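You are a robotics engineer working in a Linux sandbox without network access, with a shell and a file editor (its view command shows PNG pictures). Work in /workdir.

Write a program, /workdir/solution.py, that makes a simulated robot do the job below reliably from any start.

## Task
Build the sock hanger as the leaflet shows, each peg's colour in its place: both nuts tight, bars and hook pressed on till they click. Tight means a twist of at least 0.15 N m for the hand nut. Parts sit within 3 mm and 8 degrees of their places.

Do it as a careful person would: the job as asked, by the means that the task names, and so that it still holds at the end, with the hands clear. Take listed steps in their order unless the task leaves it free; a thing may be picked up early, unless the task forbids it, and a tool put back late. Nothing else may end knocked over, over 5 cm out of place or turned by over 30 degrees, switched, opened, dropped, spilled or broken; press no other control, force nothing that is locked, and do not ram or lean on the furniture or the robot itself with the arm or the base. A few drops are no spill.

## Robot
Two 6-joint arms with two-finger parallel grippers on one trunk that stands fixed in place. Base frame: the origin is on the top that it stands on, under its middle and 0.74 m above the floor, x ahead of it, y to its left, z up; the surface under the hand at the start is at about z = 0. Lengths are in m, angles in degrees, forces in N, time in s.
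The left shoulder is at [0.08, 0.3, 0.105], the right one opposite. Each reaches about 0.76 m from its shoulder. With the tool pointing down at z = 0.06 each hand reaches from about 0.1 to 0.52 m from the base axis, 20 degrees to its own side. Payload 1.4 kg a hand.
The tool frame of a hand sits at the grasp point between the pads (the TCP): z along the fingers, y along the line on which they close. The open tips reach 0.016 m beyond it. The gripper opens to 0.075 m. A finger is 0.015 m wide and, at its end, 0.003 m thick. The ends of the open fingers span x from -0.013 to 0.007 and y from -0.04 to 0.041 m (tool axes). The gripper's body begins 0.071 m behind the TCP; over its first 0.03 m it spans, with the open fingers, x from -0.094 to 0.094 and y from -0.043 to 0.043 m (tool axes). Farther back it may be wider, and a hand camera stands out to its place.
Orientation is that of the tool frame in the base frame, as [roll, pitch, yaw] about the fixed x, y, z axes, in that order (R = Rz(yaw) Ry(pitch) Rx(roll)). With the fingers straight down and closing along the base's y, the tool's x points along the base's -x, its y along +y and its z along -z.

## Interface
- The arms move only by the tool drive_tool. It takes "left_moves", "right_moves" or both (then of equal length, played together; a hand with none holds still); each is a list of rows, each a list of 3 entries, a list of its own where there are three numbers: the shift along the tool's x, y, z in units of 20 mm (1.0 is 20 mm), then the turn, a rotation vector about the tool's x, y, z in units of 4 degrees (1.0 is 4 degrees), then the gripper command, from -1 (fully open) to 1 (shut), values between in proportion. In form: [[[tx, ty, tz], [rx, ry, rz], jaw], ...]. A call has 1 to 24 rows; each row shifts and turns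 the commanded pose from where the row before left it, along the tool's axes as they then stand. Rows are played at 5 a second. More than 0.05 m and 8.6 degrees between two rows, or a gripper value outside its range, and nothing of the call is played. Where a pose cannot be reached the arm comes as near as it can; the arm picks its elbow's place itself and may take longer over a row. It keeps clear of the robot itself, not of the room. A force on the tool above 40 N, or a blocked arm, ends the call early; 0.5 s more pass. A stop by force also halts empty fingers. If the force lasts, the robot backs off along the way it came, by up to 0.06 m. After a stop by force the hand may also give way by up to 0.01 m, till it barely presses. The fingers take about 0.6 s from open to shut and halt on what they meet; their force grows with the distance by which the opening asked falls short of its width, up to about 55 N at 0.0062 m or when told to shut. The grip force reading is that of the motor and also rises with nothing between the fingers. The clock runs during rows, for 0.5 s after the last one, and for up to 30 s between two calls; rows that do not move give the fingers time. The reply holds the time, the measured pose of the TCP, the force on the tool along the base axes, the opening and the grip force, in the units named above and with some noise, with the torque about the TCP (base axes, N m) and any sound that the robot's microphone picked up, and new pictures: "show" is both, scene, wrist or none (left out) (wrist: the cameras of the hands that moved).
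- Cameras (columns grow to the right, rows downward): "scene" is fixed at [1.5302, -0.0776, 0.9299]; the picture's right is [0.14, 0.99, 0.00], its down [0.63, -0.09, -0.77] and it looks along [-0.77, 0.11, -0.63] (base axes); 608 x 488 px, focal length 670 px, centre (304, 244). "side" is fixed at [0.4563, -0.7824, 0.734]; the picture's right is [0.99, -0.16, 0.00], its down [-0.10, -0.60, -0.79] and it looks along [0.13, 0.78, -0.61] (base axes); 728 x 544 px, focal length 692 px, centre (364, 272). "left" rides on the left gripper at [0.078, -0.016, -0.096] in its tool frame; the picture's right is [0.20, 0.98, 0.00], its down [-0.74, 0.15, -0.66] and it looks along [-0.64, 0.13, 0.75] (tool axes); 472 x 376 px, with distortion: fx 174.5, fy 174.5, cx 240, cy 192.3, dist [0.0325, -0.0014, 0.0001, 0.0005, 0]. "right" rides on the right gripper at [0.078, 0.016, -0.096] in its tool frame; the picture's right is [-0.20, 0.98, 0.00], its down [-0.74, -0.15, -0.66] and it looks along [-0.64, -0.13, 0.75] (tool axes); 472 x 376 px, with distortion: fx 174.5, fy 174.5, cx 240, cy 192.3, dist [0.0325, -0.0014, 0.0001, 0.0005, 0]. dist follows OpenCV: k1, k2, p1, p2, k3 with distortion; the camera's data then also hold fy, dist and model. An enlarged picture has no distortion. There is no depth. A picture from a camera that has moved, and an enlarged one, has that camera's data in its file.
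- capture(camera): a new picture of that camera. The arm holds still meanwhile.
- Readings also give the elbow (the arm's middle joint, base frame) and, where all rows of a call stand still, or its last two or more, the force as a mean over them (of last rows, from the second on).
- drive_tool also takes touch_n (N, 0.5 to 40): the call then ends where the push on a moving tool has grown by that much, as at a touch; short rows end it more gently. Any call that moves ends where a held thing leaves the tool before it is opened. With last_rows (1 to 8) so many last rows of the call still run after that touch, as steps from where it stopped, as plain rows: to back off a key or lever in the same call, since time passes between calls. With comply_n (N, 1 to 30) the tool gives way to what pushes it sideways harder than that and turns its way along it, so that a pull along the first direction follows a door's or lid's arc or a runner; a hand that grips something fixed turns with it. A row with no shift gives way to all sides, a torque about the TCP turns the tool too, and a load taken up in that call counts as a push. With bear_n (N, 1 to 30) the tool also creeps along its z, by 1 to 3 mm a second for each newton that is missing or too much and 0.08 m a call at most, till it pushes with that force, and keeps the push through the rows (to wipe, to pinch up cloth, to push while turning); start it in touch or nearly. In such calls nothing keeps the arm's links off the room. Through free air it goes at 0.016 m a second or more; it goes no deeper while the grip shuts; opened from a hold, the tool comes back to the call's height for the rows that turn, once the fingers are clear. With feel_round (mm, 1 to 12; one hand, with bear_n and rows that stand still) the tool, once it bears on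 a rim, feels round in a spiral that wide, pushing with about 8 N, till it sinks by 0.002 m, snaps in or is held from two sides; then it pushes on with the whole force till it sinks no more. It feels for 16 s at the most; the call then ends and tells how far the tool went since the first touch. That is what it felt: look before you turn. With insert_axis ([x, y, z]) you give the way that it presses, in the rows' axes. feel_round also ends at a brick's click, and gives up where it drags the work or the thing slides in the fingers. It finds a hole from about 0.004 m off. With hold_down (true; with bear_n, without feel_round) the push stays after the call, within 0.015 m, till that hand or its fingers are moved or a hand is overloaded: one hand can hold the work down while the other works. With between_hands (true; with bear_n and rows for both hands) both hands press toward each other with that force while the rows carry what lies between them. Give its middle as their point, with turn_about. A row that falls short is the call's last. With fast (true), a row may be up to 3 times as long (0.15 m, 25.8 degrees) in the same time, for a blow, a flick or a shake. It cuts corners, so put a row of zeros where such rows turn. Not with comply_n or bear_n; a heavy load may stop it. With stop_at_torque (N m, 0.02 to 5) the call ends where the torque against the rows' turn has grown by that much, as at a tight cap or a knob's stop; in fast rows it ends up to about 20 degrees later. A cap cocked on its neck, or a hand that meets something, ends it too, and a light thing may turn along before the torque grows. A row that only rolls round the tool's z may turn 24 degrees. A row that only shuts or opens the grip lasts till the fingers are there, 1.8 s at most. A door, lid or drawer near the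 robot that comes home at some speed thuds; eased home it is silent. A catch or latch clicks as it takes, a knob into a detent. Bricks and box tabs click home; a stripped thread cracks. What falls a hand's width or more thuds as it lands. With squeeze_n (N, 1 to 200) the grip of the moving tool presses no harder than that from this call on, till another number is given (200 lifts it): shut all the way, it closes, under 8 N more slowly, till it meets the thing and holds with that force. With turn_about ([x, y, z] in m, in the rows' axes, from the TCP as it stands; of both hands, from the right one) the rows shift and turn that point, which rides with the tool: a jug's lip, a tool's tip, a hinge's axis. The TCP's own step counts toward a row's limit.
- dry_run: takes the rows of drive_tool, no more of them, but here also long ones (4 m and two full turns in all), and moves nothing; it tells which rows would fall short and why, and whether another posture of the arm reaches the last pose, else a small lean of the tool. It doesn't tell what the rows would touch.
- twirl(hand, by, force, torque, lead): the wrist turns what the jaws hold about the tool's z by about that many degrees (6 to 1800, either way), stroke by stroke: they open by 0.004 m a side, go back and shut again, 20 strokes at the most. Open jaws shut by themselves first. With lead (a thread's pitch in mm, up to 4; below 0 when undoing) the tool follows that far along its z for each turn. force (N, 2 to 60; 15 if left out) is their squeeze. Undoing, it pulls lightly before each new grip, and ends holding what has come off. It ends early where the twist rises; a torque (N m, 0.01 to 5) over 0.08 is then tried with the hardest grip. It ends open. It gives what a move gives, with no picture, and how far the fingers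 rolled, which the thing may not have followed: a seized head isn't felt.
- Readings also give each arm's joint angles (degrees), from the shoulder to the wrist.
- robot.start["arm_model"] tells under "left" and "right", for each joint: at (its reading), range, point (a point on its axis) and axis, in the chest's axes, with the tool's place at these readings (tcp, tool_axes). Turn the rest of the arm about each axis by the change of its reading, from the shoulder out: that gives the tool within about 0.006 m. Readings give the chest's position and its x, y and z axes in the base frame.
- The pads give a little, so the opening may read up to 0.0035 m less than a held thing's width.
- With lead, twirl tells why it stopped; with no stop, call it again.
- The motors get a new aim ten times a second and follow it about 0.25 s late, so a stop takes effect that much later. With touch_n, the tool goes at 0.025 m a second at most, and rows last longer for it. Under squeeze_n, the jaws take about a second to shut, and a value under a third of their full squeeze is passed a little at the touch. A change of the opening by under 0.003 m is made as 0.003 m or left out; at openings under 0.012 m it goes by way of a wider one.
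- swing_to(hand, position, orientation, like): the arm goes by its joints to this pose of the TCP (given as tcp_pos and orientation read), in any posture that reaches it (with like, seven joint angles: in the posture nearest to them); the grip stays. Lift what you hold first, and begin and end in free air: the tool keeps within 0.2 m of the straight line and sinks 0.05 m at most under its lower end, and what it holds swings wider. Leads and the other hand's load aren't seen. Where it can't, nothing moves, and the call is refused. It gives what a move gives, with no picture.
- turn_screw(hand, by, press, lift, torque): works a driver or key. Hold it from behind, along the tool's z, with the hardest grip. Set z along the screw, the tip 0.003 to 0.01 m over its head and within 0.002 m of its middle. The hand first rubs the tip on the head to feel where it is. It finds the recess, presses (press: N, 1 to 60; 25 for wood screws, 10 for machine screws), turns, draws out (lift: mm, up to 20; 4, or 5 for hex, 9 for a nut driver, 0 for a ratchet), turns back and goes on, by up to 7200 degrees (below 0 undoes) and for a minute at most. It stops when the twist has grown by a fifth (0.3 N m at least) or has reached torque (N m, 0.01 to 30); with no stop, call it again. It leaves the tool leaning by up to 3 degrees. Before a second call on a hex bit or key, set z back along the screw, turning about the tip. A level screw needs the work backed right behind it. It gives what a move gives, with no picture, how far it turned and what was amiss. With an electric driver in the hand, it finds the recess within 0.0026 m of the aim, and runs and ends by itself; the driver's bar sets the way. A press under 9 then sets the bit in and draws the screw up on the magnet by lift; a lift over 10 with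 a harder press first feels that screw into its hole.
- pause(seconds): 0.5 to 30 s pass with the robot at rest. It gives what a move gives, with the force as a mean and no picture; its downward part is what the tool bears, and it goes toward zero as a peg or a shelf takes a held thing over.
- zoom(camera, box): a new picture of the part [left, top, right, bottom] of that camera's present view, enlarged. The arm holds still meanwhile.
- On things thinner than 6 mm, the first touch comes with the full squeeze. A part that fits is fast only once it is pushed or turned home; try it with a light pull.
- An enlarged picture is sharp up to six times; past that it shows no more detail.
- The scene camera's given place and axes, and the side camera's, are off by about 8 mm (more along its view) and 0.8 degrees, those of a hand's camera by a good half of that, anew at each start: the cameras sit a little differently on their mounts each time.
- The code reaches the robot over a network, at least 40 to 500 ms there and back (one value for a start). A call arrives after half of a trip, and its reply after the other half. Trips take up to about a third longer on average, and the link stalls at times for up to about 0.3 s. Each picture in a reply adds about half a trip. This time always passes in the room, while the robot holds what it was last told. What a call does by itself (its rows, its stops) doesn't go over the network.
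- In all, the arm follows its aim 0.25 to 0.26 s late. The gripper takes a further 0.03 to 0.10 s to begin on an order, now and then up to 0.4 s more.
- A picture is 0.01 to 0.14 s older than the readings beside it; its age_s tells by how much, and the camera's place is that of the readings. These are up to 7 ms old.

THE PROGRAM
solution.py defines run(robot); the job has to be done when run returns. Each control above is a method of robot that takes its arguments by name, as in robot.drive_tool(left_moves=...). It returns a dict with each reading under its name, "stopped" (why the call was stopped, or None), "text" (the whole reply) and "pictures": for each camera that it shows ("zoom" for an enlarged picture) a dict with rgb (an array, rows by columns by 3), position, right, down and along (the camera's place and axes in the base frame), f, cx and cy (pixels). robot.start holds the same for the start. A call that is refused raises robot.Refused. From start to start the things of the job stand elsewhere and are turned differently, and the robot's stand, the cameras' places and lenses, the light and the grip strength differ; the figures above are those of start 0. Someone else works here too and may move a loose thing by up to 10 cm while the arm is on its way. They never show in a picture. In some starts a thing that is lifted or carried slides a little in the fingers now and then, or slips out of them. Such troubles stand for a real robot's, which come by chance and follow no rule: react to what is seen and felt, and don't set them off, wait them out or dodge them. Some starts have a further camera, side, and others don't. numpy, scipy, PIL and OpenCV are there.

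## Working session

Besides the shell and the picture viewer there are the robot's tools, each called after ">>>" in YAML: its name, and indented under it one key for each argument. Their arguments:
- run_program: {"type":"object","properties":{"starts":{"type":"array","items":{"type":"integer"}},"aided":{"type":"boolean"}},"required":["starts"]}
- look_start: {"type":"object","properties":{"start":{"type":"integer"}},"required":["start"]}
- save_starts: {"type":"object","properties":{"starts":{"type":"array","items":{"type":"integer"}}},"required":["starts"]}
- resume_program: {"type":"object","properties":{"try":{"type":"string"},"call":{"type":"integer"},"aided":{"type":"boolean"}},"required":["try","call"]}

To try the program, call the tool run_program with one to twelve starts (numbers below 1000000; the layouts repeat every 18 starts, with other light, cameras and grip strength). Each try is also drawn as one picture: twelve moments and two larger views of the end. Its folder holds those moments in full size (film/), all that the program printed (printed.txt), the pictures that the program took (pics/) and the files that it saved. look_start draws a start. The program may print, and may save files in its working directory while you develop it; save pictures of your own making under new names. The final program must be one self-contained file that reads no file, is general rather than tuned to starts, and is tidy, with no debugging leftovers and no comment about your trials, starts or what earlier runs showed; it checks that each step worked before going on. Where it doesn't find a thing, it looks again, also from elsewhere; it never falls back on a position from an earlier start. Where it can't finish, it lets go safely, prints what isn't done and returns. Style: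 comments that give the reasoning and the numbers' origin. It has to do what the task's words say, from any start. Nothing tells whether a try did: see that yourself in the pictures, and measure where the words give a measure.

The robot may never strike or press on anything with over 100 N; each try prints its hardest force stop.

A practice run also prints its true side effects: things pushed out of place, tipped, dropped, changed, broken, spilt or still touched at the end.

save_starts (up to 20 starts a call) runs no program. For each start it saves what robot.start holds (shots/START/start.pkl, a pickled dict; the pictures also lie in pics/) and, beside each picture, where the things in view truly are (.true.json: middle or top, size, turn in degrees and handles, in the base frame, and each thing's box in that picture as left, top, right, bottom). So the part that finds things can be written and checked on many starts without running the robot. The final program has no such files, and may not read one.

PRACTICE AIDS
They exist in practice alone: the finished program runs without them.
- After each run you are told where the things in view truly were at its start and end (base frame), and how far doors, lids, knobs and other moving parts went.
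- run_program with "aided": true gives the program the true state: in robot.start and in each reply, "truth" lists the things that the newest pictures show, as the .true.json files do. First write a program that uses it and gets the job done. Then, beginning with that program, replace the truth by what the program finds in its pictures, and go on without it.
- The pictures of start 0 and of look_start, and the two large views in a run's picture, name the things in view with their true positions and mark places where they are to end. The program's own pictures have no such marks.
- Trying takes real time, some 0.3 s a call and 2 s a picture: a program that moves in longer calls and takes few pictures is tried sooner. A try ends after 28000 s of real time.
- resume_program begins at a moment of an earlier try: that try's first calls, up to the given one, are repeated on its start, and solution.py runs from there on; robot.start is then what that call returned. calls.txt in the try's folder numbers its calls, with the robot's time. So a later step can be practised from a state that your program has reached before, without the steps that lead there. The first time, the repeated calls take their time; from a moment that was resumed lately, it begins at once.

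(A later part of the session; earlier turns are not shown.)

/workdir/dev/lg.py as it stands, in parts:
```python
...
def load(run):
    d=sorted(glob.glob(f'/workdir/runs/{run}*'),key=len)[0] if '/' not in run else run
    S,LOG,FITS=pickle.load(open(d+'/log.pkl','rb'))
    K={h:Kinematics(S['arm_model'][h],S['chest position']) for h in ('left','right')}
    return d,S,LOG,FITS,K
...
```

```bash
cd /workdir; sed -n 1,380p src/80_handling.py
```

```text
# ---------------------------------------------------------------- taking and placing

def opening_for(width):
    return max(width + 14 * MM, 0.02)


class Hold:
    """A way to hold a part, in the part's frame: the tool's pose once the jaws are shut (T), while they are
    open (reach) and, unless it comes from above, before it goes in (hover); and the part's width there."""

    def __init__(self, T, width, cost=0.0, reach=None, hover=None):
        self.T, self.width, self.cost, self.hover = T, width, cost, hover
        self.reach, self.opening = T if reach is None else reach, opening_for(width)


def fingertip(point, heading, tilt):
    """The tool's pose that has the fingers' lowest corner at this point (mm)."""
    return pose(pointing(heading * DEG, tilt * DEG), point * MM) @ shift(-6 * MM, 0, -TIP * MM)


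def grasp(point, heading, tilt):
    """Steep fingers cover more of a part when their corner lies back a little, flat ones when it lies ahead."""
    return fingertip(point + rot_z(heading * DEG)[:, 0] * 0.2 * (tilt - 45), heading, tilt)


def places(x, y, z, turns=(0, 180)):
    return [pose(rot_z(turn * DEG), np.array([x, y, z]) * MM) for turn in turns]


def holds(point, width, headings, cost=0.0, askew=(0,), tilts=range(11, 72, 3)):
    """Holds at a point of a part. Coming a little askew adds to the reach; the jaws then turn the part."""
    return [Hold(grasp(point, h, t), width * MM, cost + 0.03 * abs(t - 35) + 0.15 * abs(a), grasp(point, h + a, t))
            for h in headings for a in askew for t in tilts]


def leaflet_holds():
    """Holds on the board's top edge, with the fingers slanting along it. The hand's camera then hangs only
    3 mm behind the board, so the hand comes rolled away from it and straightens as it goes down.
    Where the arm is too short for a wide approach, a narrower one will do."""
    out = []
    for tilt, x, (roll, height) in itertools.product(range(38, 76, 3), range(-40, 71, 10), ((25, 55), (15, 40))):
        T = pose(pointing(0, tilt * DEG), np.array([x, -BOARD / 2, LEAFLET_SLOPE - 12]) * MM)
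        hover = shift(z=height * MM) @ T @ pose(rot_y(-10 * DEG) @ rot_z(-roll * DEG))
        cost = 0.02 * abs(x) + 0.02 * abs(tilt - 56) + 0.2 * max(0, x - 40)  # held far off its middle, it may swing
        out.append(Hold(LEAFLET_BOARD @ T, BOARD * MM, cost + 2 * (roll < 25), hover=LEAFLET_BOARD @ hover))
        out[-1].opening = 0.045
    return out


def bar_holds():
    """Beside the hub, so that the fingers stay clear of the spine, or by an eye where the arm is too short
    for that. With flat fingers on an eye, the hand's camera looks along the bar and can't see the hub."""
    out = []
    for side, (y, width, askew) in itertools.product((-1, 1), ((26, 12.9, 6), (37, 12.9, 6), (48, 12.9, 6), (85, 19.7, 18))):
        for tilts, cost in ((range(11, 51, 3), y / 60), (range(53, 72, 3), y / 60 + 1.5 * (y > BAR_EYE))):
            out += holds(np.array([0, side * y, 2]), width, [-side * 90], cost, range(-askew, askew + 1, 3), tilts)
    return out


def peg_holds():
    """The flatter the fingers, the more a pull on them bends the wrist. That can wedge a peg in its slot
    if it tips the peg across its width, where it has least play."""
    point, askew = np.array([0, 0, 2]), (0, -5, 5)
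    narrow = holds(point, 13.7, (-90, 90), askew=askew)
    for hold in narrow:
        hold.cost += 0.6 * max(0.0, 121 - lean_of(hold.T) / DEG)
    return narrow + holds(point, 23.6, (0, 180), askew=askew, tilts=range(11, 81, 3))


def round_holds(floor, width, headings=range(0, 360, 10)):
    return holds(np.array([0, 0, floor]), width, headings)


HOLDS = {'bar': bar_holds(), 'post': round_holds(22, 15), 'nut': round_holds(8, 22), 'leaflet': leaflet_holds(),
         'hook': round_holds(4, 22, [h + turn for h in (0, 180) for turn in range(-30, 31, 10)]),
         **dict.fromkeys(COLOURS, peg_holds())}
PRESS_HOLDS = {'bar': [Hold(grasp(np.array([0, 0, 5]), heading, tilt), 17 * MM, 0.12 * abs(tilt))
                       for heading in (-90, 90) for tilt in range(-12, 66, 3)], 'hook': HOLDS['hook']}

# Where a fallen part can be pinched: a point (mm), the line along which the jaws close, and the width there.
ALL_ROUND = turns(2, np.arange(0, 180, 10) * DEG)[:, :, 0]
PINCHES = {'nut': [((0, 0, 15), line, 22) for line in ALL_ROUND] + [((0, 0, 11), UP, NUT_HEIGHT)],
           'post': [((0, 0, 30), line, 15) for line in ALL_ROUND],
           'hook': [((0, 0, 12), line, 22) for line in ALL_ROUND],
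           'bar': [((0, y, 7), line, width) for y in (-85, -48, -26, 26, 48, 85)
                   for line, width in (((1, 0, 0), 19.7 if abs(y) > BAR_EYE else 12.9), (UP, BEAM))],
           **dict.fromkeys(COLOURS, [((0, 0, z), line, width)
                                     for z, thick, wide in ((10, 13.7, 23.6), (-13, 10.3, 17.3), (-42, 10.3, 13))
                                     for line, width in (((1, 0, 0), thick), ((0, 1, 0), wide))])}


def fallen_holds(part, askew=(0,), tilts=range(-42, 67, 3)):
    """Holds from above on a part that lies anyhow, with the fingertips 2 mm off the ground."""
    up, out = part.world()[2, :3], []
    for (point, line, width), side in itertools.product(PINCHES[part.name], (-1, 1)):
        point, line = np.array(point) * MM, side * np.array(line)
        top, slant = unit(up - (up @ line) * line), abs(up @ line)
        tips = cube((0, 0, TIP * MM), (6 * MM, opening_for(width * MM) / 2, 0))
        for tilt in tilts if slant < 0.4 else ():
            T = pose(np.c_[np.cross(line, top), line, top] @ pointing(0, tilt * DEG), point) @ shift(z=(6 - TIP) * MM)
            T[:3, 3] += top * max(0.0, part.shape.lowest(up) + 2 * MM - (apply(T, tips) @ up).min())
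            cost = 6 * slant + 0.02 * abs(tilt - 15) + 30 * np.linalg.norm(point - part.shape.middle)
            for turn in askew:
                reach = pose(rot_exp(top * turn * DEG), point) @ shift(*-point) @ T
                out.append(Hold(T, width * MM, cost + 0.15 * abs(turn), reach))
                out[-1].opening += 0.035 * math.tan(abs(turn) * DEG)  # or a finger would come down on the part
    return out


NUT_OPENING = 0.034
APPROACH = 15 * MM
PROUD = {'bar': 7, 'nut': 10, 'hook': 9}  # mm; how far above its place a part may sit before it is driven home
FAIR_COST = dict.fromkeys(COLOURS, 12)  # a dearer way is compared with ways that change the grip


class Push:
    """An arm that pushes what it grips straight down, at a point, and turns it back if it sits askew."""

    SINKING = 8 * MM  # the foam tray mostly gives way by this much at about 3 N, and then is firm

    def __init__(self, arm, point, askew):
        self.arm, self.start, self.point = arm, shift(*point), apply(inv(arm.hand.T), point)
        self.tool, self.force, self.snapped = pose(rot_z(-askew)) @ inv(self.start) @ arm.hand.T, 0.0, False
        self.most = arm.strength(arm.q, self.point)

    def sunk(self):
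        return self.start[2, 3] - apply(self.arm.hand.T, self.point)[2]

    def to(self, force, rock=(0, 0, 0)):
        """Pushes with this force (N), leaning by a rotation vector, and listens for the click."""
        arm = self.arm
        sinking = np.clip(self.sunk(), 0, 2 * self.SINKING) if self.force > 3 < force else min(force / 4, 1) * self.SINKING
        self.force = min(force, self.most)
        arm.bear(self.force * UP, self.point)
        reply = arm.nudge(shift(z=-sinking) @ self.start @ pose(rot_exp(rock)) @ self.tool, free=False)
        self.snapped |= 'snap' in reply.get('heard', '')
        say('  push', arm.side, round(self.force, 1), (apply(arm.hand.T, self.point) - self.start[:3, 3]) @ KIT[:3, :3] * 1e3, rot_log((arm.hand.T @ inv(self.tool))[:3, :3]) @ KIT[:3, :3] / DEG, arm.force, (arm.aim - arm.q) / DEG if arm.aim is not None else None)
        if reply['stopped']:
            self.most = max(15, 0.93 * self.force)

    def home(self, fast):
        """The least twist on a push fit makes it bind, so the hand rocks round as the force grows."""
        for step in range(28):
            if not self.snapped and not fast:
                self.to(min(7 + 3 * step, 11 + step), rot_z(2.4 * step)[:, 0] * 2 * DEG)
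        while self.force > 4:
            self.to(max(4, self.force - 8))


class Station:
    """A pose of a part on a base frame, where it can be taken or left. It goes in straight down,
    first meets the base `entry` above that pose, and is let go `drop` above it."""

    def __init__(self, base, goal, entry=0.0, drop=0.0, cost=0.0, part=None):
        self.base, self.goal, self.entry, self.drop, self.cost, self.part = base, goal, entry, drop, cost, part
        self.rise = entry - drop + APPROACH

    def world(self):
        return self.base.world() @ shift(z=self.drop) @ self.goal

    def sweep(self, tool, count):
        """Poses through which the tool goes on from here before it lets go."""
        return []


class Pivot(Station):
    """No wrist turns far enough to turn a bar over. So the bar is held by an eye and stood on its other end, right
    side up, at a pitch. Then the hand swings down till its fingers have a slope, and the bar turns in the eased grip."""

    PINCH = shift(z=10 * MM)  # where the pads bear, in the tool's frame

    def __init__(self, spot, pitch, slope, turn=0):
        self.spot, self.pitch, self.slope, self.foot = spot, pitch, slope, spot.goal @ shift(y=-BAR_END * MM)
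        goal = self.foot @ pose(rot_x(pitch * DEG)) @ pose(rot_z(turn * DEG), (0, BAR_END * MM, 0))
        super().__init__(spot.base, goal, cost=spot.cost + 4)

    def sweep(self, tool, count):
        """The arc widens, so that the bar's foot is dragged along and can't jam. It ends with the tips 6 mm off the ground."""
        foot, parts = self.base.world() @ self.foot, np.linspace(0, 1, count)
        T = inv(foot) @ tool @ self.PINCH
        arc = turns(0, parts * (4.6 * DEG - math.atan2(T[2, 3], T[1, 3]))) @ T[:3, 3] * (1 + 0.06 * parts[:, None])
        rots = turns(0, parts * (self.slope * DEG - math.atan2(-T[2, 2], -T[1, 2]))) @ T[:3, :3]
        return foot @ poses(rots, arc) @ inv(self.PINCH)


def slid(load, shift_mm, turn_deg):
    """Covariance of a load's pose in the hand: it can slide and turn along the pads, but hardly across them."""
    rot = load.T[:3, :3].T
    rates = np.block([[rot, rot @ np.cross(np.eye(3), load.T[:3, 3]).T], [np.zeros((3, 3)), rot]])
    return rates @ spread((shift_mm, 0.5, shift_mm), (1, turn_deg, 1)) @ rates.T


def upright(part):
    return lean_of(part.world()) < 35 * DEG


def station_of(part):
    """A peg hangs deep in its slot, and whatever is up on the spine may sit on a stud."""
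    if part.name in COLOURS and upright(part):
        deep = PEG_LENGTH - 7
    else:
        deep = 15 * (part.world()[2, 3] > 0.08 or part.name == 'leaflet')
    return Station(part.parent, part.T, deep * MM, part=part)


class Handling(Finder):
    def __init__(self, robot):
        super().__init__(robot)
        self.ends, self.fast = {}, set()  # where each part belongs, and which ones have been driven home
        self.leaflet_home = None  # where the leaflet belongs, while it is away
        self.mishaps = []  # poses of the tool at which the righting of a part went wrong

    # --- planning

    def strain(self, arm, tools):
        """A cost for working at the first of some poses and passing the others, in batches. It grows near
        a joint's stop, and as the elbow straightens: under some 27 degrees the arm scatters and quivers."""
        joints = arm.joints(tools)
        margins = np.maximum(arm.kin.margin(joints), 1e-9)
        margin = np.minimum(margins[..., 0], margins.min(-1) + 4 * DEG)
        cost = (6 * DEG / margin) ** 2 + (38 * DEG / crook(joints).min(-1)) ** 4
        # Low over the bare table, the hand's camera has little to go by unless it faces the tray.
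        tool = inv(self.tray.T) @ tools[..., 0, :, :]
        aside, facing = tool[..., 1, 3], tool[..., 1, :3] @ arm.told_mount[:3, 2]
        cost += (np.abs(aside) > 0.15) * (tool[..., 2, 3] < 0.05) * np.clip(4 * (np.sign(aside) * facing + 0.7), 0, 2)
        possible = margins > 1e-9
        for point in arm.extremes:
            possible &= tools[..., 2, :3] @ point + tools[..., 2, 3] > 0
        return np.where(possible.all(-1), cost, np.inf)

    def room_for(self, part, T):
        """The gap between a part, if it were at T, and the other loose things."""
        return min(thing.shape.gap(apply(inv(thing.world()) @ T, SKINS[part.name])).min()
                   for thing in self.things if thing not in (part, self.tray))

    def full_strain(self, arm, station, hold, moved=()):
        """The same for one hold at one station, with a cost for coming near things."""
        T = station.world()
        tool = T @ (hold.reach if station.part else hold.T)
        hover = arm.hover(tool) if hold.hover is None else T @ hold.hover
        tools = np.array([tool, hover, shift(z=station.rise) @ tool, *station.sweep(tool, 7)])
        cost = self.strain(arm, tools)
        if cost == math.inf or (station.part and station.part.shape.gap(apply(hold.T, arm.skin(hold.width + 4 * MM))).min() < MM):
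            return math.inf
        if station.part and not np.allclose(hold.reach, hold.T) and self.room_for(station.part, tool @ inv(hold.T)) < 8 * MM:
            return math.inf  # as the jaws turn the part, it would sweep a neighbour away
        ignore = ([station.part] if station.part else list(moved)) + self.other(arm).bodies()
        gaps = self.gaps(arm, arm.joints(tools), hold.opening, ignore, reach=0.015).min(0)
        if gaps.min() <= 0 or self.gaps(arm, arm.joints(tools[:1]), hold.width, ignore, reach=MM).min() <= 0:
            return math.inf
        cost += 5 * sum(np.linalg.norm(pose_step(mishap, tool) / np.repeat((0.03, 30 * DEG), 3)) < 1 for mishap in self.mishaps)
        # The hand's body and camera, far from the TCP, stray more than the fingers do.
        return cost + max(4 * MM / gaps.min(), 7 * MM / gaps[:len(arm.palm_skin)].min()) ** 2

    def plan(self, parts, ends, holds, relays=(), arms=None):
        """The cheapest way to bring one of the parts to one of the ends, with up to two changes of grip at
        the relays. Returns its cost and its first leg: arm, start, hold and end. Gaps take long to work out,
        so this is done only along the way that looks best so far."""
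        stations = [station_of(part) for part in parts] + ends + list(relays)
        kinds = np.repeat([0, 1, 2], [len(parts), len(ends), len(relays)])
        grips = list(itertools.product(arms or self.arms, holds))
        Ts = np.array([station.world() for station in stations])[:, None]
        tools = np.where(kinds[:, None, None, None], Ts @ [hold.T for hold in holds], Ts @ [hold.reach for hold in holds])
        cost = np.hstack([self.strain(arm, tools[:, :, None]) + 0.1 for arm in arms or self.arms]).astype(np.float32)
        # A peg that is held by its legs goes into nothing, and a bar can pivot only in fingers that come from beyond its end.
        cost[np.ix_([s.entry > 0 and not s.part for s in stations], [hold.T[2, 3] < 0 for _, hold in grips])] = np.inf
        cost[np.ix_([isinstance(s, Pivot) for s in stations], [abs(hold.T[1, 3]) < 0.088 for _, hold in grips])] = np.inf
        of_station, of_grip = (np.array(costs, np.float32) for costs in ([s.cost for s in stations], [h.cost for _, h in grips]))
        sure = set()
        while len(sure) < 4000:
            to_go, legs = np.where(kinds == 1, of_station, np.inf), []
            for _ in range(3 if len(relays) else 1):
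                leaving = cost + to_go[:, None]
                taking = cost + (leaving.min(0) + of_grip)
                legs.append((taking.min(1), taking.argmin(1), leaving.argmin(0)))
                to_go = np.where(kinds == 2, legs[-1][0] + of_station, np.inf)
            total, last, at = min((leg[0][i], count, i) for count, leg in enumerate(legs) for i in range(len(parts)))
            if total == math.inf:
                break
            way = []
            for _, grip, end in legs[last::-1]:
                way += [(at, grip[at]), (end[grip[at]], grip[at])]
                at = way[-1][0]
            if sure.issuperset(way):
                arm, hold = grips[way[0][1]]
                say('plan', parts[0].name, round(total, 1), len(sure), [(grips[g][0].side, (pose_step(self.tray.T, stations[i].world())[:3] * 1e3).round().tolist(), tilt(inv(KIT) @ stations[i].world() @ grips[g][1].T)[:2], round(crook(grips[g][0].joints(shift(z=stations[i].rise) @ stations[i].world() @ (grips[g][1].reach if stations[i].part else grips[g][1].T))) / DEG)) for i, g in way])
                return total, arm, stations[way[0][0]], hold, stations[way[1][0]]
            for i, grip in set(way) - sure:
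                cost[i, grip] = self.full_strain(grips[grip][0], stations[i], grips[grip][1], parts * (len(parts) == 1))
            sure.update(way)
        return (math.inf,)

    def spots(self, name, rot, cost=2.5, lift=0.0):
        """Places, free and open from above, for a part with these axes, turned every way: on the mat and,
        a little dearer, on the bare table where the leaflet stood."""
        rest, ways = pose(rot, (lift - SHAPES[name].lowest(rot[2])) * UP), range(0, 360, 30)
        Ts = [T for x in range(-340, 341, 40) for y in range(-100, 101, 40) for T in places(x, y, MAT_TOP, ways)]
        if self.leaflet_home is not None:
            table = inv(self.tray.T) @ self.leaflet_home
            Ts += [table @ T for x in range(-150, 151, 60) for y in (-70, -130) for T in places(x, y, 0, ways)]
        ground, Ts = np.array(Ts)[:, None, :3, 3] * UP, Ts @ rest
        outline = (SKINS[name] @ Ts[:, :3, :3].transpose(0, 2, 1) + Ts[:, None, :3, 3]) * (1, 1, 0) + ground
        points, bare = np.hstack([outline + 0.02 * UP, outline + 0.072 * UP]), ground[:, 0, 2] < MAT_TOP * MM / 2
        gap = np.min([thing.shape.gap(apply(inv(thing.world()) @ self.tray.T, points)).min(1)
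                      for thing in self.things if thing.parent not in (arm.hand for arm in self.arms)], 0)
        free = (gap > 0.015) & (bare | np.all(np.abs(outline[..., :2]) < MAT_MIDST, (1, 2)))
        return [Station(self.tray, T, cost=cost + 3 * dear) for T, dear in zip(Ts[free], bare[free])]

    def relays(self, name):
        """Free places where a part can be left upright for another grip: a rack's slot, or anywhere on the mat."""
        if name not in COLOURS:
            return self.spots(name, np.eye(3))
        taken = [thing.T[:3, 3] for thing in self.things if thing.parent is self.tray and upright(thing)]
        return [Station(self.tray, seat @ turn, PEG_LENGTH * MM, 4 * MM, 6) for seat in SEATS[name] for turn in places(0, 0, 0)
                if np.linalg.norm(taken - seat[:3, 3], axis=1).min() > 0.02]

    def pivots(self, bar):
        """For each arm and some of the holds on an eye, the pivots at which the arm is most at ease."""
        pivots = [Pivot(*each) for each in itertools.product(self.spots('bar', np.eye(3)), (45, 70), (55, 90, 125))]
        best = {}
        for hold in fallen_holds(bar, tilts=(-39, 33, 48, 63)):
            if hold.T[1, 3] > 0.088:
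                tools = np.array([pivot.sweep(pivot.world() @ hold.T, 3) for pivot in pivots])
                for arm in self.arms:
                    best.update(dict.fromkeys(np.argsort(self.strain(arm, tools))[:40]))
        return [Pivot(pivots[i].spot, pivots[i].pitch, pivots[i].slope, turn) for i in best for turn in (0, 180)]

    def righting(self, part, ends):
        """A way to stand a fallen part up, perhaps after laying it where that is easier. Failing that, it is
        let go so far turned up that it topples onto its next face; or it is first fetched into the open."""
        T, holds = inv(self.tray.T) @ part.world(), fallen_holds(part)
        if not holds:
            return (math.inf,)
        lean = lean_of(T)
        if part.name == 'bar' and lean > 150 * DEG:
            way = self.plan([part], self.pivots(part), holds, self.spots('bar', rot_y(math.pi), 6, 2 * MM))
            if way[0] < 80:
                return way
        axis = unit(np.cross(T[:3, 2 if 10 * DEG < lean < 150 * DEG else 0], UP))  # a bar is to roll about its length
        ends = ends + self.relays(part.name)
        for angle, lift, cost in ((70, 13, 30), (60, 6, 40)):  # the more it is turned, the lower the hand's body hangs
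            ends += self.spots(part.name, rot_exp(axis * min(angle * DEG, lean)) @ T[:3, :3], cost, lift * MM)
        lying = T[:3, :3] if abs(lean - 90 * DEG) < 12 * DEG else rot_exp(axis * (lean - 90 * DEG)) @ T[:3, :3]
        way = self.plan([part], ends, holds, self.spots(part.name, lying, 6, 2 * MM))
        if way[0] > 80:
            holds = fallen_holds(part, range(-36, 37, 12), range(-42, 67, 6))
            way = min(way, self.plan([part], self.spots(part.name, T[:3, :3], 70, 2 * MM)[::-7], holds), key=lambda way: way[0])
        return way

    def way(self, parts, ends):
        """The next leg for one of the parts (arm, start, hold and end), or nothing if there is none."""
        standing, way = [part for part in parts if upright(part)], (math.inf,)
        if standing:
            name = standing[0].name
            way = self.plan(standing, ends, HOLDS[name])
            if way[0] > FAIR_COST.get(name, 8):
                way = self.plan(standing, ends, HOLDS[name], self.relays(name))
        for part in parts:
            if len(way) == 1 and not (part in standing and station_of(part).entry):
                way = self.righting(part, ends)
        return way[1:]

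    def easiest(self, arm, stations):
        """The station at which the load, as it now is in the hand, can be left with least strain."""
        hold = Hold(inv(arm.load.T), arm.width)
        rough = self.strain(arm, np.reshape([station.world() @ hold.T for station in stations], (-1, 1, 4, 4)))
        likely = [stations[i] for i in np.argsort(rough + [station.cost for station in stations])[:100]]
        _, station = best_of([(-math.inf, None)] + [(-self.full_strain(arm, each, hold) - each.cost, each) for each in likely])
        if station is None:
            raise Trouble(f'there is no place to leave the {arm.load}')
        return station

    # --- taking

    def attach(self, arm, part, hold):
        """The pads centre the part and square it up; along their faces it stays as it lay."""
        miss = pose_step(part.world() @ hold.reach, arm.hand.T) * (1, 0, 1, 0, 1, 0)
        part.T = arm.taken = inv(step_pose(hold.T, miss))
```

```bash
cd /workdir; sed -n 380,722p src/80_handling.py
```

```text
        part.T = arm.taken = inv(step_pose(hold.T, miss))
        part.parent, arm.load, arm.held = arm.hand, part, arm.width

    def detach(self, arm, parent):
        part, arm.load = arm.load, None
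        part.T, part.parent = inv(parent.world()) @ part.world(), parent
        arm.bear()

    def carrying(self, arm, T):
        """The tool's pose that has the load at T."""
        return T @ inv(arm.load.T)

    def grip(self, arm, part, hold, hard=True):
        """The part is found again from just above it, as it may have been moved meanwhile."""
        self.travel(arm, arm.hover(part.world() @ hold.reach), hold.opening)
        region = cube((part.world() @ hold.T)[:3, 3], 0.06)
        if part.parent is self.tray:
            free, part.cov = [part], spread((2, 2, 0.5), (0.3, 0.3, 1.5)) if lean_of(part.T) < 0.5 * DEG else spread(2, 3)
        else:  # a bar that is not yet pressed home can turn by some 3 degrees on its tenon
            free, part.cov, self.spine.cov = [part, self.spine], spread((0.3, 0.3, 0.8), (1, 1, 2)), spine_doubt()
        if not self.keep(self.look(arm, region, free, part), part):
            raise Trouble(f'the {part} is not where it was')
        T = part.world() @ hold.reach
        arm.slide(arm.raised(T, 5 * MM))
        self.keep(self.look(arm, region, attempts=2))
        arm.settle(T)
        say('  grip', (arm.hand.T - T)[:3, 3] @ KIT[:3, :3] * 1e3)
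        arm.set_jaws(0, 7)  # slowly at first, or a long part that the jaws turn is flung round
        if hard:
            arm.set_jaws(0, 200)
        if not -4.2 * MM < arm.width - hold.width < 3 * MM:  # the pads give by up to 3.5 mm
            raise Trouble(f'the jaws did not close on the {part}')

    def take(self, arm, start, hold):
        """A peg can wedge in its slot and take the tray along. So it is drawn out in a grip so light that it
        can turn between the pads, and by stages; if the hand stays behind, it is let down again."""
        part, stages = start.part, (0.018, 0.036) if start.entry > 0.03 else ()
        self.grip(arm, part, hold, hard=not stages)
        self.attach(arm, part, hold)
        T = arm.hand.T
        for height in stages:
            arm.slide(shift(z=height) @ T)
            say('  lift', height, (arm.hand.T - T)[:3, 3] @ KIT[:3, :3] * 1e3, pose_step(T, arm.hand.T)[3:] / DEG, arm.force)
            if np.linalg.norm(pose_step(T, arm.hand.T)[3:]) > 4 * DEG:
                arm.slide(T, 0.3, free=False)
                self.detach(arm, start.base)
                raise Trouble(f'the {part} sticks in its slot')
        arm.slide(shift(z=start.rise) @ T if start.entry else arm.raised(T, start.rise))
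        if stages:
            arm.set_jaws(0, 200)

    # --- placing

    def watch(self, arm, base, point, doubt=1.0, cameras=1, pressed=False):
        """Finds the load in the hand, and the hand against what is to take it."""
        part, holders = arm.load, base.chain()[:-2]
        base.cov = spread(0.2, (0.1, 0.1, 0.25))
        self.spine.cov = spine_doubt(part) + pressed * spread((0, 0, 1.4), (1, 0.25, 0))
        self.tray.cov = spread((0.2, 0.2, 1.4), 0.05)
        firm, loose = spread(doubt, doubt), slid(part, 5, 9) + spread(1, 1)
        free = [part] + (holders or [self.tray] * pressed)
        for part.cov, attempts in ((firm, 1), (loose, 2 if pressed else 4)):
            fit = self.look(arm, cube(point, 0.045), free, part, cameras, pressed, attempts)
            if not pressed and not fit.shows(part, 0.75, fit.views[0]):
                fit = fit.insist(part, [firm] + 4 * [loose])
            if fit.agrees() and fit.shows(part, 0.6):
                return fit
            fit.undo()
        raise Trouble(f'the {part} is not seen in the hand')

    def eased(self, arm, T):
        """The tool's pose that has the load at T. A peg's tip has so much play that the peg may lean
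        about it, if that eases the arm."""
        if arm.load.name not in COLOURS:
            return self.carrying(arm, T)
        tip, axis = shift(z=-PEG_LENGTH * MM), arm.load.T[1, :3]
        leans = np.array([0, -1, 1, -2, 2, -3, 3, -4, 4, -5, 5, -6, 6])
        tools = np.array([self.carrying(arm, T @ tip @ pose(rot_exp(axis * lean * DEG)) @ inv(tip)) for lean in leans])
        return tools[np.argmin(self.strain(arm, tools[:, None]) + (leans / (1.5 + abs(axis[0]))) ** 2)]

    def enter(self, arm, end):
        """Lowers the load a little way into its place. Each move scatters by about as much as the
        parts have play, so it may take some tries. The arm is so soft that a miss does no harm,
        and a look shows by how much it missed."""
        part, base, aside, mark = arm.load, end.base, np.zeros(2), np.zeros(2)
        tip = -PEG_LENGTH * MM * UP * (part.name in COLOURS)
        mouth = apply(base.world() @ end.goal, 0.5 * end.entry * UP)
        shallow = end.entry - end.drop < 0.01
        deep = 6 * MM if shallow else 3.5 * MM  # a part that is let go less far in can tip off

        def over(height):
            """The load keeps the lean that it needs at 7 mm and above."""
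            T = self.eased(arm, base.world() @ shift(*aside + mark, end.entry + max(height, 7 * MM)) @ end.goal)
            return shift(*base.world()[:3, 2] * min(height - 7 * MM, 0)) @ T

        def stands():
            return apply(inv(base.world()) @ part.world(), tip) - apply(end.goal, tip) - end.entry * UP

        def peck(cameras):
            """Where the load is seen to get. The joints trail by about as much as it is to go in, so the aim is
            lowered till the hand has come down, and again if the load is seen to stick near the mouth."""
            for depth in (7, 10, 12, 15) if shallow else (7, 11, 15):
                arm.nudge(over(-depth * MM), free=False)
                if stands()[2] < -3.5 * MM or depth == 15:
                    say('  read', stands() * 1e3)
                    fit = self.watch(arm, base, mouth, cameras=cameras, pressed=True)
                    seen = stands()
                    say('  peck', depth, 'seen', seen * 1e3, pose_step(base.world() @ end.goal, part.world())[3:] / DEG, 'base', pose_step(fit.priors[-1], fit.free[-1].T) * MMD)
                    fit.undo()
                    if not -deep < seen[2] < -0.7 * MM:
                        break
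            return seen

        self.travel(arm, over(APPROACH))
        try:
            self.keep(self.watch(arm, base, mouth, 2.5, cameras=1 + (part.name == 'bar')))  # the hand's camera sees a bar end on
        except Trouble:
            if not isinstance(end, Pivot):  # a bar that hangs steeply shows badly, but its foot needs no exact place
                raise
        if end.entry == 0:
            return arm.slide(over(-MM), 0.3, free=False)
        for attempt in range(18):
            # A view can be off by 2 mm, so later tries use all cameras, and their mark spirals outward.
            cameras, mark = 1 + (attempt > 0), 0.65 * MM * math.sqrt(max(attempt - 2, 0)) * rot_z(2.4 * attempt)[:2, 0]
            arm.nudge(over(7 * MM))
            if attempt % 4 == 1 or attempt == 0 or part.name in COLOURS:
                self.keep(self.watch(arm, base, mouth, cameras=cameras))
            say('  over', stands() * 1e3, 'aside', aside * 1e3, 'roll', round(rot_log(self.spine.T[:3, :3])[0] / DEG, 1), 'crook', round(crook(arm.q) / DEG))
            seen = peck(cameras)
            if seen[2] < 0.5 * MM - deep:
                break
            aside -= np.clip(seen[:2] - mark, -3 * MM, 3 * MM) * max(0.6 - 0.1 * attempt, 0.3)
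        else:
            raise Trouble(f'the {part} did not go in')
        if not shallow:
            T = self.carrying(arm, end.world())
            arm.slide(T if arm.kin.margin(arm.joints(T)) > 0 else self.eased(arm, end.world()), 0.3, free=False)
        say('  down', pose_step(base.world() @ end.goal, part.world()) * MMD, arm.force)

    def leave(self, arm, end):
        """Sets the load in its place, lets it go and looks at it."""
        part = arm.load
        self.enter(arm, end)
        self.detach(arm, end.base)
        part.T = end.goal.copy()
        if isinstance(end, Pivot):
            arm.set_jaws(0, 7)
            arm.follow(arm.joints(end.sweep(arm.hand.T, 40)), 0.35, free=False)
            part.T = end.spot.goal @ shift(y=0.01)
        self.back_off(arm, opening_for(arm.held + 2 * MM))
        self.check(arm, part)

    def back_off(self, arm, opening):
        """Opens and rises; drawing back too, unless the hand's camera would then catch on something."""
        arm.bear()
        arm.set_jaws(max(opening, arm.width))
        ways = [arm.hover(arm.hand.T, back * MM) for back in (8, 3, -2, -7)]
        gaps = [self.gaps(arm, arm.line(arm.hand.T, T)[1:], arm.width, reach=6 * MM).min() for T in ways]
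        with contextlib.suppress(Trouble):
            arm.slide(ways[np.argmax(np.array(gaps) - 0.3 * MM * np.arange(len(ways)))])

    def check(self, arm, part):
        """Looks whether a part that was just let go sits about where it is thought to."""
        loose = [self.spine] if self.spine in part.chain() else []
        part.cov = spread((1, 1, 4), 1.5) if loose else standing(1.5, 2) if lean_of(part.T) < DEG else spread(2, 4)
        self.spine.cov = spine_doubt(part)
        fit = self.look(arm, cube(apply(part.world(), part.shape.middle), 0.06), [part] + loose, part)
        say(part.name, pose_step(fit.priors[-1 - len(loose)], part.T) * MMD, 'spine', pose_step(shift(z=.088), self.spine.T) * MMD)
        if not self.keep(fit, part):
            raise Trouble(f'the {part} is not where it was left')

    def sits(self, part, end):
        """Whether a part is at an end: nuts and push fits stay up on their mates till they are driven home."""
        miss = pose_step(end.base.world() @ end.goal, part.world())
        if part.name == 'nut':
            miss[3:] = lean_of(inv(end.base.world()) @ part.world()), 0, 0
        slack = 3 * MM if end.entry else 8 * MM  # the task allows 3 mm and 8 degrees; on the mat it matters less
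        level = -4 * MM < miss[2] < PROUD.get(part.name, 3) * MM
        return level and np.hypot(*miss[:2]) < slack and np.linalg.norm(miss[3:]) < 8 * DEG

    # --- mishaps

    def lower(self, arm):
        """Lowers whatever the hand still holds till it touches, so that it can be let go. The joints' friction
        can pass for a touch, so a stop counts only where something is known to be near."""
        with contextlib.suppress(Trouble):
            for _ in range(8 if arm.load else 0):
                T = arm.load.world()
                arm.slide(shift(z=-T[2, 3] - arm.load.shape.lowest(T[2, :3])) @ arm.hand.T, 0.3, free=False, touch_n=6)
                if self.gaps(arm, arm.joints()[None], arm.width, load=arm.load).min() < 6 * MM:
                    break
        if arm.load is not None:
            self.detach(arm, ROOM)

    def unload(self, arm, start=None):
        """Draws the load clear of things and leaves it where it can be taken anew, if need be just as it
        hangs or as it lay before. Returns whether it was then seen there."""
        part = arm.load
        back = [Station(start.base, start.goal)] if start and start.entry == 0 else []
        try:
            for _ in range(5):
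                if self.gaps(arm, arm.joints()[None], arm.width, load=part).min() < 6 * MM:
                    arm.slide(arm.raised(arm.hand.T, 0.015), 0.3)
            level = [station for station in back if lean_of(station.goal) < DEG]
            self.leave(arm, self.easiest(arm, level + self.relays(part.name)))
            return True
        except Trouble as trouble:
            trouble.report()
            say('TROUBLE2', trouble)
        for in_hand in (part.T, arm.taken):  # the views may have misjudged how it lies in the hand
            with contextlib.suppress(Trouble):
                if arm.load is not None:
                    part.T = in_hand
                    rots = [(inv(self.tray.T) @ thing.world())[:3, :3] for thing in [part] + back]
                    spot = self.easiest(arm, back + [spot for rot in rots for spot in self.spots(part.name, rot)])
                    self.travel(arm, self.carrying(arm, shift(z=APPROACH) @ spot.world()))
                    break
        self.lower(arm)
        self.back_off(arm, opening_for(arm.held + 0.01))
        return False

    def relocate(self, part):
        """Finds a part anew; it may be in its place, or part of the way in."""
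        heights = np.arange(PROUD.get(part.name, 1)) * MM
        seats = [(end.base, shift(z=height) @ end.goal) for end in self.ends[part] for height in heights]
        self.refind(part, seats + [(part.parent, part.T)])

    def bring(self, parts, ends):
        """Brings one of the parts to one of the ends, whatever goes wrong on the way, and returns it."""
        begun = []
        for _ in range(24):
            for part, end in itertools.product(parts, ends):
                if self.sits(part, end):
                    part.T, part.parent, self.ends[part] = inv(end.base.world()) @ part.world(), end.base, ends
                    return part
            way = self.way(begun, ends) or self.way([part for part in parts if part not in begun], ends)
            if not way:
                raise Trouble(f'neither arm can take the {parts[0]} to its place')
            arm, start, hold, end = way
            part = start.part
            begun, self.ends[part] = [part], ends
            try:
                self.rest(self.other(arm))
                self.take(arm, start, hold)
                self.leave(arm, end)
                if hold not in HOLDS[part.name] or (end in ends and not self.sits(part, end)):
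                    self.relocate(part)  # it may have toppled either way
            except Trouble as trouble:
                trouble.report()
                say('TROUBLE', trouble)
                hold.cost += 2  # so that the same mishap isn't met again and again
                if hold not in HOLDS[part.name]:
                    self.mishaps.append(start.world() @ hold.reach if arm.load is None else end.world() @ hold.T)
                if arm.load is None:
                    self.back_off(arm, hold.opening)
                    self.relocate(part)
                elif not self.unload(arm, start):
                    self.relocate(part)
        raise Trouble(f'the {parts[0]} did not get to its place')

    def restore(self, part):
        """Makes sure that a part which was brought to its place is still there."""
        self.relocate(part)
        self.bring([part], self.ends[part])

    # --- pressing

    def press_hold(self, arm, part, urge):
        """A hold in which the arm is at ease and, the more so the greater the urge, strong."""
        def merit(hold):
            strain = self.full_strain(arm, Station(part.parent, part.T, -APPROACH, part=part), hold)
            if strain == math.inf:
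                return -strain
            return urge * arm.strength(arm.joints(part.world() @ hold.T), inv(hold.T)[:3, 3]) - strain - hold.cost

        best, hold = best_of([(merit(hold), hold) for hold in PRESS_HOLDS[part.name]])
        if best == -math.inf:
            raise Trouble(f'the {arm.side} arm can\'t get at the {part} to press it')
        say('press', arm.side, part.name, tilt(hold.T)[:2], round(best, 1), arm.strength(arm.joints(part.world() @ hold.T), inv(hold.T)[:3, 3]), round(crook(arm.joints(part.world() @ hold.T)) / DEG))
        return hold

    def press(self, team, urge):
        """Each arm of a team pushes its part home till it snaps; meanwhile the other one bears down
        a little as a counterweight."""
        pushes, holds = {}, {arm: self.press_hold(arm, part, urge) for arm, part in team.items()}
        for arm in self.arms:
            if arm not in team:
                self.rest(arm)
        try:
            for arm, part in team.items():
                self.grip(arm, part, holds[arm])
                pushes[part] = Push(arm, apply(part.world(), 0.005 * UP), wrap(yaw_of(part.T), math.pi))
            for force in (1.5, 4):  # both arms sink the tray together, by steps
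                for push in pushes.values():
                    push.to(force)
            for part, push in pushes.items():
                push.home(part in self.fast)
            for force in (1.5, 0):
                for push in pushes.values():
                    push.to(force)
        finally:
            self.fast |= {part for part, push in pushes.items() if push.snapped}
            for arm in team:
                arm.bear()
                arm.set_jaws(holds[arm].opening)
            for arm in team:
                self.back_off(arm, holds[arm].opening)

    # --- turning

    def stroke(self, arm, nut, stud):
        """The longest clockwise stroke round a nut, as tool poses about the foot of its stud.
        The wrist can't stand upright this far out, so the slanting hand has to swing round the stud."""
        headings = math.degrees(math.atan2(*(stud - arm.kin.base)[1::-1])) + np.arange(90, -91, -3)
        best = []
        for tilt in range(45, 66, 4):
            tools = np.array([grasp(np.array([0, 0, PLATE + 11]), heading, tilt) for heading in headings])
            joints = arm.joints(shift(*stud) @ tools)
            free = (arm.kin.margin(joints) > 5 * DEG) & (crook(joints) > 42 * DEG)  # a straighter arm scatters in height
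            if free.any():
                gaps = self.gaps(arm, joints[free], NUT_OPENING, [nut] + self.other(arm).bodies(), reach=0.012)
                free[free] = gaps.min(1) > 4 * MM
            for run in np.split(np.arange(len(tools)), np.nonzero(np.diff(free))[0] + 1):
                if free[run[0]] and len(run) > len(best) + 1:
                    best = tools[run]
        return best

    def turn(self, arm, tools, squeeze, pace, **options):
        """One stroke: grips, turns, opens and swings back. Returns how far it turned, and whether the twist stopped it."""
        arm.settle(tools[0], 2 * MM, 4)
        arm.set_jaws(0, squeeze)
        if abs(arm.width - 0.0205) > 2.5 * MM:  # its head is 22 mm wide, and the pads give
            arm.set_jaws(NUT_OPENING)
            raise Trouble('the jaws did not close on the nut')
        start = arm.hand.T
        arm.bear(1.2 * UP)  # else the scatter in height could lift the light hanger off its cradle
        reply = arm.follow(arm.joints(tools @ inv(tools[0]) @ start), pace, free=False, **options)
        turned = -yaw_of(arm.hand.T @ inv(start))
        say('  turn', squeeze, round(turned / DEG), arm.width, reply['stopped'], [k for k in reply if k.startswith('stop')])
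        arm.bear()
        arm.set_jaws(NUT_OPENING)
        arm.follow(arm.joints(tools[:max(2, round(turned / (3 * DEG)) + 1)][::-1]), 1.25)
        return turned, 'the torque grew' in str(reply['stopped'])
```

```bash
cd /workdir; cat src/85_job.py; sed -n 368,382p runs/061_start132/calls.txt | cut -c1-400
```

```text
# ---------------------------------------------------------------- the job

def stations(base, goals, entry=0, drops=(0,)):
    """Ends for a part. Letting it go higher up (mm), to slide down the rest, is a last resort."""
    return [Station(base, goal, entry * MM, drop * MM, drop / 7) for goal in goals for drop in drops]


ANY_TURN = range(0, 360, 20)


class Job(Handling):
    # --- the leaflet

    def fit_leaflet(self, cameras, doubt):
        self.leaflet.cov = doubt
        region = cube(apply(self.leaflet.world(), self.leaflet.shape.middle), (0.23, 0.23, 0.16))
        fit = self.fit([(camera, region) for camera in cameras], [self.leaflet], self.things, 2)
        say('leaflet', pose_step(KIT, self.leaflet.world()) * MMD)
        return fit

    def see_leaflet(self, arm, doubt):
        """The hand's camera is so near the board that its view may not fit; then the fixed ones have to do."""
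        return any(self.keep(self.fit_leaflet(cameras, doubt), self.leaflet, 0.55)
                   for cameras in (self.fixed + [arm.camera], self.fixed))

    def check_leaflet_held(self, arm):
        """The board is too thin for the jaws' reading to tell, and it may slide in them. The views can't
        tell that from an error of the arm, so the arm isn't calibrated by them."""
        for doubt in (slid(self.leaflet, 6, 5) + spread(3, 1), spread(20, 8)):
            fit = self.fit_leaflet(self.fixed, doubt)
            T = self.leaflet.world()
            fit.undo()
            if fit.agrees() and fit.shows(self.leaflet, 0.55) and T[2, 3] > 0.008:
                self.leaflet.T = inv(arm.hand.T) @ T
                return
        raise Trouble('the leaflet is not seen in the hand')

    def carry_leaflet(self, arm, hold, goal):
        """It is carried slowly and nearly upright, as it hangs from the grip by a long lever."""
        leaflet, start = self.leaflet, self.leaflet.T
        arm.slide(start @ hold.reach)
        arm.settle(start @ hold.reach, tries=2)
        arm.set_jaws(0, 200)
        self.attach(arm, leaflet, hold)
        arm.bear(-2.75 * UP, apply(leaflet.T, (0, -0.085, 0.08)))  # its weight, at its centre of mass
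        arm.slide(self.carrying(arm, shift(z=0.03) @ start), 0.3, free=False)
        self.check_leaflet_held(arm)
        self.travel(arm, shift(z=0.06) @ goal @ hold.T, pace=0.45, room=0.025, lean=18 * DEG)
        with contextlib.suppress(Trouble):  # if the arm hides it here, it is best set down as it was last seen to hang
            self.check_leaflet_held(arm)
        arm.slide(self.carrying(arm, shift(z=0.02) @ goal), 0.3)
        arm.slide(self.carrying(arm, shift(z=-0.006) @ goal), 0.2, free=False)
        arm.bear()
        arm.nudge(arm.hand.T, free=False)  # so that the hand doesn't sink on as it opens
        self.detach(arm, ROOM)
        leaflet.T = goal.copy()

    def shift_leaflet(self, arm, hold, goal):
        """Whatever happens, the hand leaves along the board, as any other way would push it off its place."""
        self.travel(arm, self.leaflet.T @ hold.hover, hold.opening)
        if not self.see_leaflet(arm, standing(5, 1)):
            raise Trouble('the leaflet is not where it was')
        if self.leaflet_home is None:
            self.leaflet_home = self.leaflet.T
        try:
            self.carry_leaflet(arm, hold, goal)
        finally:
            self.lower(arm)
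            self.leaflet.T = pose(rot_z(yaw_of(self.leaflet.T)), self.leaflet.T[:3, 3] * (1, 1, 0))
            arm.set_jaws(hold.opening)
            arm.slide(arm.hand.T @ inv(hold.T) @ hold.hover)
        if not self.see_leaflet(arm, standing(6, 2)):
            raise Trouble('the leaflet is not where it was left')

    def refind_leaflet(self):
        last, steps = self.leaflet.world(), self.random.standard_normal((60, 3)) * np.linspace(0, 1, 60)[:, None]
        guesses = poses(turns(2, yaw_of(last) + 15 * DEG * steps[:, 2]), (last[:3, 3] + 0.06 * steps) * (1, 1, 0))
        self.things.remove(self.leaflet)
        if self.find_leaflet(self.fixed, 0.55, guesses):
            return True
        self.things.append(self.leaflet)
        return False

    def parking(self):
        """Places on the table's corner beside the left arm, with the leaflet's centre of mass 5 cm inside the edges."""
        return [pose(rot_z(turn * DEG), apply(self.arms[0].base(), (x, y, 0)) * (1, 1, 0)) @ shift(y=0.085)
                for turn, x, y in ((11, 0.152, 0.568), (15, 0.15, 0.575))]

    def move_leaflet(self, goals):
        """Brings it to one of the goals, the first if it can be; the limits are well inside the task's 5 cm and 30 degrees."""
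        arm = self.arms[0]
        ends, relays = ([Station(ROOM, T, 0.045, cost=2 * rank) for rank, T in enumerate(Ts)] for Ts in (goals, self.parking()))
        self.rest(self.other(arm))
        for _ in range(6):
            way = self.plan([self.leaflet], ends, HOLDS['leaflet'], arms=[arm])
            if len(way) == 1:
                way = self.plan([self.leaflet], ends, HOLDS['leaflet'], relays, [arm])
            if len(way) == 1:
                break
            *_, hold, end = way
            try:
                self.shift_leaflet(arm, hold, end.goal)
            except Trouble as trouble:
                trouble.report()
                say('TROUBLE', trouble)
                hold.cost += 2
                if not self.refind_leaflet():
                    continue
            miss = pose_step(end.goal, self.leaflet.T)
            if end in ends and np.linalg.norm(miss[:2]) < 0.02 and abs(miss[5]) < 6 * DEG:
                return
        raise Trouble('the leaflet could not be moved')

    # --- the steps

    def read_leaflet(self):
        cameras = self.fixed
        for attempt in range(3):
            if attempt:
                cameras = self.look_across()
                self.see_leaflet(self.arms[0], standing(10, 3))
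            self.colours = next(filter(None, map(self.read_colours, cameras)), None)
            if self.colours:
                return
        raise Trouble('the leaflet can\'t be read')

    def park_leaflet(self):
        """The leaflet stands between the right arm and the tray, so it waits beside the left arm."""
        self.move_leaflet(self.parking())

    def return_leaflet(self):
        """If it stood very askew, at the end of the arm's reach, it is set back a little straighter."""
        straighter = pose(rot_z(-0.5 * yaw_of(inv(self.tray.T) @ self.leaflet_home)))
        self.move_leaflet([self.leaflet_home, self.leaflet_home @ shift(y=-0.09) @ straighter @ shift(y=0.09)])
        self.leaflet_home = None

    def set_out_nuts(self):
        """Once the bars are on, they keep the hands from most of the mat beside the spine. So the nuts are laid
        ready in the open, where the leaflet stood, and far enough apart for a hand to pass between them."""
        nuts, table = self.named('nut', self.tray), inv(self.tray.T) @ self.leaflet_home
        for x in (110, 20):
            nuts.remove(self.bring(nuts, stations(self.tray, table @ places(x, -20, 0, ANY_TURN))))

    def put_bars(self):
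        """Two looks at the tray calibrate the right arm first. Then the bars go on from the far end."""
        clues = []
        for x in (-0.02, 0.2):
            clues += self.hand_clues(self.arms[1:], apply(self.tray.T, (x, 0, 0.05)), 0.13, clues)
        self.bars = [self.bring(self.named('bar', self.tray), stations(self.spine, places(x, 0, 0), TENON_HEIGHT, [3]))
                     for x in (-TENONS[1], -TENONS[0], TENONS[0], TENONS[1])]

    def press_home(self, team):
        """Presses till each part has clicked, each time in a stronger hold, and looks at them."""
        for attempt in range(4):
            try:
                self.press(team, 0.5 * (1 + attempt))
                self.refit_tray()
                for arm, part in team.items():
                    part.T[2, 3] = self.ends[part][0].goal[2, 3] if part in self.fast else part.T[2, 3]
                    part.T[:3, :3] = rot_z(round(yaw_of(part.T) / math.pi) * math.pi)
                    self.check(arm, part)
            except Trouble as trouble:
                trouble.report()
                say('TROUBLE', trouble)
                for part in set(team.values()) - self.fast:
                    self.restore(part)
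            if self.fast.issuperset(team.values()):
                return
        raise Trouble('no click was heard')

    def press_bars(self):
        """The spine would tip in its cradle if an outer bar were pressed alone."""
        left, right = self.arms
        for team in ({right: self.bars[3], left: self.bars[0]}, {right: self.bars[2]}, {right: self.bars[1]}):
            self.press_home(team)

    def put_post(self):
        self.bring(self.named('post', self.tray), stations(self.spine, places(0, 0, 0), STUD_HEIGHT, [1]))

    def tighten(self, nut):
        """Runs a nut down in a light grip, counting the turns, and then twists it in a hard one till the
        wrist feels twice the twist that is asked for. The pads hold about 0.01 N m for each newton."""
        def stud():
            return shift(*apply(self.spine.world(), (math.copysign(STUD * MM, nut.T[0, 3]), 0, 0)))

        stroke, arm = max(((self.stroke(arm, nut, stud()[:3, 3]), arm) for arm in self.arms), key=lambda pair: len(pair[0]))
        if len(stroke) < 8:
            raise Trouble('neither arm can turn the nut')
        to_go, stops, squeeze = (nut.T[2, 3] / MM - PLATE - 0.3) * 2 * math.pi, [], 40  # the pitch is 1 mm
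        self.rest(self.other(arm))
        self.travel(arm, arm.hover(stud() @ stroke[0]), NUT_OPENING)
        try:
            for count in range(int(10 * 360 / (3 * len(stroke)))):
                if count % 5 == 0 or stops:
                    nut.cov, self.spine.cov = spread((0.3, 0.3, 1), 0.3), spine_doubt()
                    self.keep(self.look(arm, cube(nut.world()[:3, 3], 0.06), [nut, self.spine]))
                    say('nut', nut.T[:3, 3] * 1e3, round(to_go / DEG))
                if to_go > 0:
                    turned, _ = self.turn(arm, stud() @ stroke, 15, 1.25)
                else:
                    turned, stopped = self.turn(arm, stud() @ stroke, squeeze, 0.8, stop_at_torque=0.3)
                    stops.append(stopped)
                    squeeze += 5 * (to_go < -200 * DEG and not stopped)
                    if stops[-2:] == [True, True] or sum(stops) == 3:  # a single stop could be the joints' friction
                        self.fast.add(nut)
                        return
                to_go -= turned
                nut.T[2, 3] = max(PLATE * MM, nut.T[2, 3] - turned / (2 * math.pi) * MM)
        finally:
            self.back_off(arm, NUT_OPENING)
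            self.refit_tray()

    def put_nut(self, side):
        ends = stations(self.spine, places(side * STUD, 0, PLATE, ANY_TURN), STUD_HEIGHT - PLATE, [10])
        nut = self.bring(self.named('nut', self.tray), ends)
        for _ in range(3):
            try:
                self.tighten(nut)
            except Trouble as trouble:
                trouble.report()
                say('TROUBLE', trouble)
                self.restore(nut)
            if nut in self.fast:
                return
        raise Trouble('the nut did not get tight')

    def put_pegs(self, group):
        """A peg hangs in its eye by its head, so it can be let go a few millimetres above its place."""
        for x, y in EYES[group]:
            base, goals = self.spine, places(x, 0, 0)
            if y:
                base = min(self.bars, key=lambda bar: abs(bar.T[0, 3] - x * MM))
                goals = places(0, y * np.sign(base.T[0, 0]), BEAM)
            self.bring(self.named(self.colours[group], self.tray), stations(base, goals, PEG_LENGTH, (4, 11, 18, 25)))

    def put_hook(self):
        ends = stations(self.spine, places(0, 0, COLUMN_TOP, [0]), POST_TOP - COLUMN_TOP, [5])
        self.press_home({self.arms[0]: self.bring(self.named('hook', self.tray), ends)})

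    def clear_hands(self):
        for arm in self.arms:
            self.rest(arm)

    def look_over(self):
        """With the hands clear, makes sure that each part is still in its place."""
        self.clear_hands()
        region = apply(self.spine.world(), cube((0, 0, 0.02), (0.19, 0.1, 0.08)))
        self.spine.cov = spread(0.7, (2.5, 0.2, 0.2))
        self.keep(self.fit([(camera, region) for camera in self.fixed], [self.spine], self.kit()))
        for part in self.strays([part for part in self.ends if self.spine in part.chain()], region):
            self.restore(part)
        self.clear_hands()

    def give_up(self):
        """Leaves things as tidy as they can be left; one failure doesn't keep it from the rest."""
        for arm in self.arms:
                if arm.load is not None:
                    self.unload(arm)
            if self.leaflet_home is not None:
                self.return_leaflet()
            self.clear_hands()

    def steps(self):
        """The leaflet goes back before the hook goes on, as the hook would stand in its way."""
        return [('finding the things', self.survey),
                ('reading the leaflet', self.read_leaflet),
                ('moving the leaflet aside', self.park_leaflet),
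                ('setting out the nuts', self.set_out_nuts),
                ('setting the bars on the spine', self.put_bars),
                ('pressing the bars home', self.press_bars),
                ('setting the post on the studs', self.put_post),
                ('the first nut', lambda: self.put_nut(1)),
                ('the second nut', lambda: self.put_nut(-1)),
                ('the outer bars\' pegs', lambda: self.put_pegs(0)),
                ('the inner bars\' pegs', lambda: self.put_pegs(1)),
                ('the spine\'s pegs', lambda: self.put_pegs(2)),
                ('looking the hanger over', self.look_over),
                ('putting the leaflet back', self.return_leaflet),
                ('the hook', self.put_hook),
                ('the last look', self.look_over)]


def run(robot):
    job = Job(robot)
    steps = job.steps()
    try:
        while steps:
            steps[0][1]()
            steps.pop(0)
        print('The hanger is built.')
    except Exception as trouble:  # whatever it is, the hands are not to be left holding something
        print(f'Stopped, as {trouble}. Not done:', ', '.join(what for what, _ in steps))
        job.give_up()
368 507.9 s swing_to
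369 508.2 s zoom
370 508.6 s zoom
371 510.0 s swing_to
372 510.3 s zoom
373 510.6 s zoom
374 512.1 s drive_tool
375 513.2 s swing_to
376 514.5 s drive_tool
377 514.8 s zoom
378 515.2 s zoom
379 516.6 s drive_tool
380 518.1 s drive_tool
381 518.3 s zoom
382 518.7 s zoom
```

```bash
cd /workdir; python3 - <<'E'
import pickle
log=pickle.load(open('runs/061_start132/log.pkl','rb'))
print(type(log),len(log))
for i in range(369,382):
    e=log[i]
    if isinstance(e,dict): print(i,list(e.keys()))
    else:
        print(i,e[0], {k:(v if k not in('like',) else '') for k,v in e[1].items()} if isinstance(e[1],dict) else '')
        r=e[2]
        if isinstance(r,dict) and 'left_grip_width' in r and e[0]!='zoom':
            print('    ',r.get('text','')[:900].replace('\n',' | '))
E
```

```text
<class 'tuple'> 3Traceback (most recent call last):
  File "<stdin>", line 5, in <module>
IndexError: tuple index out of range
```

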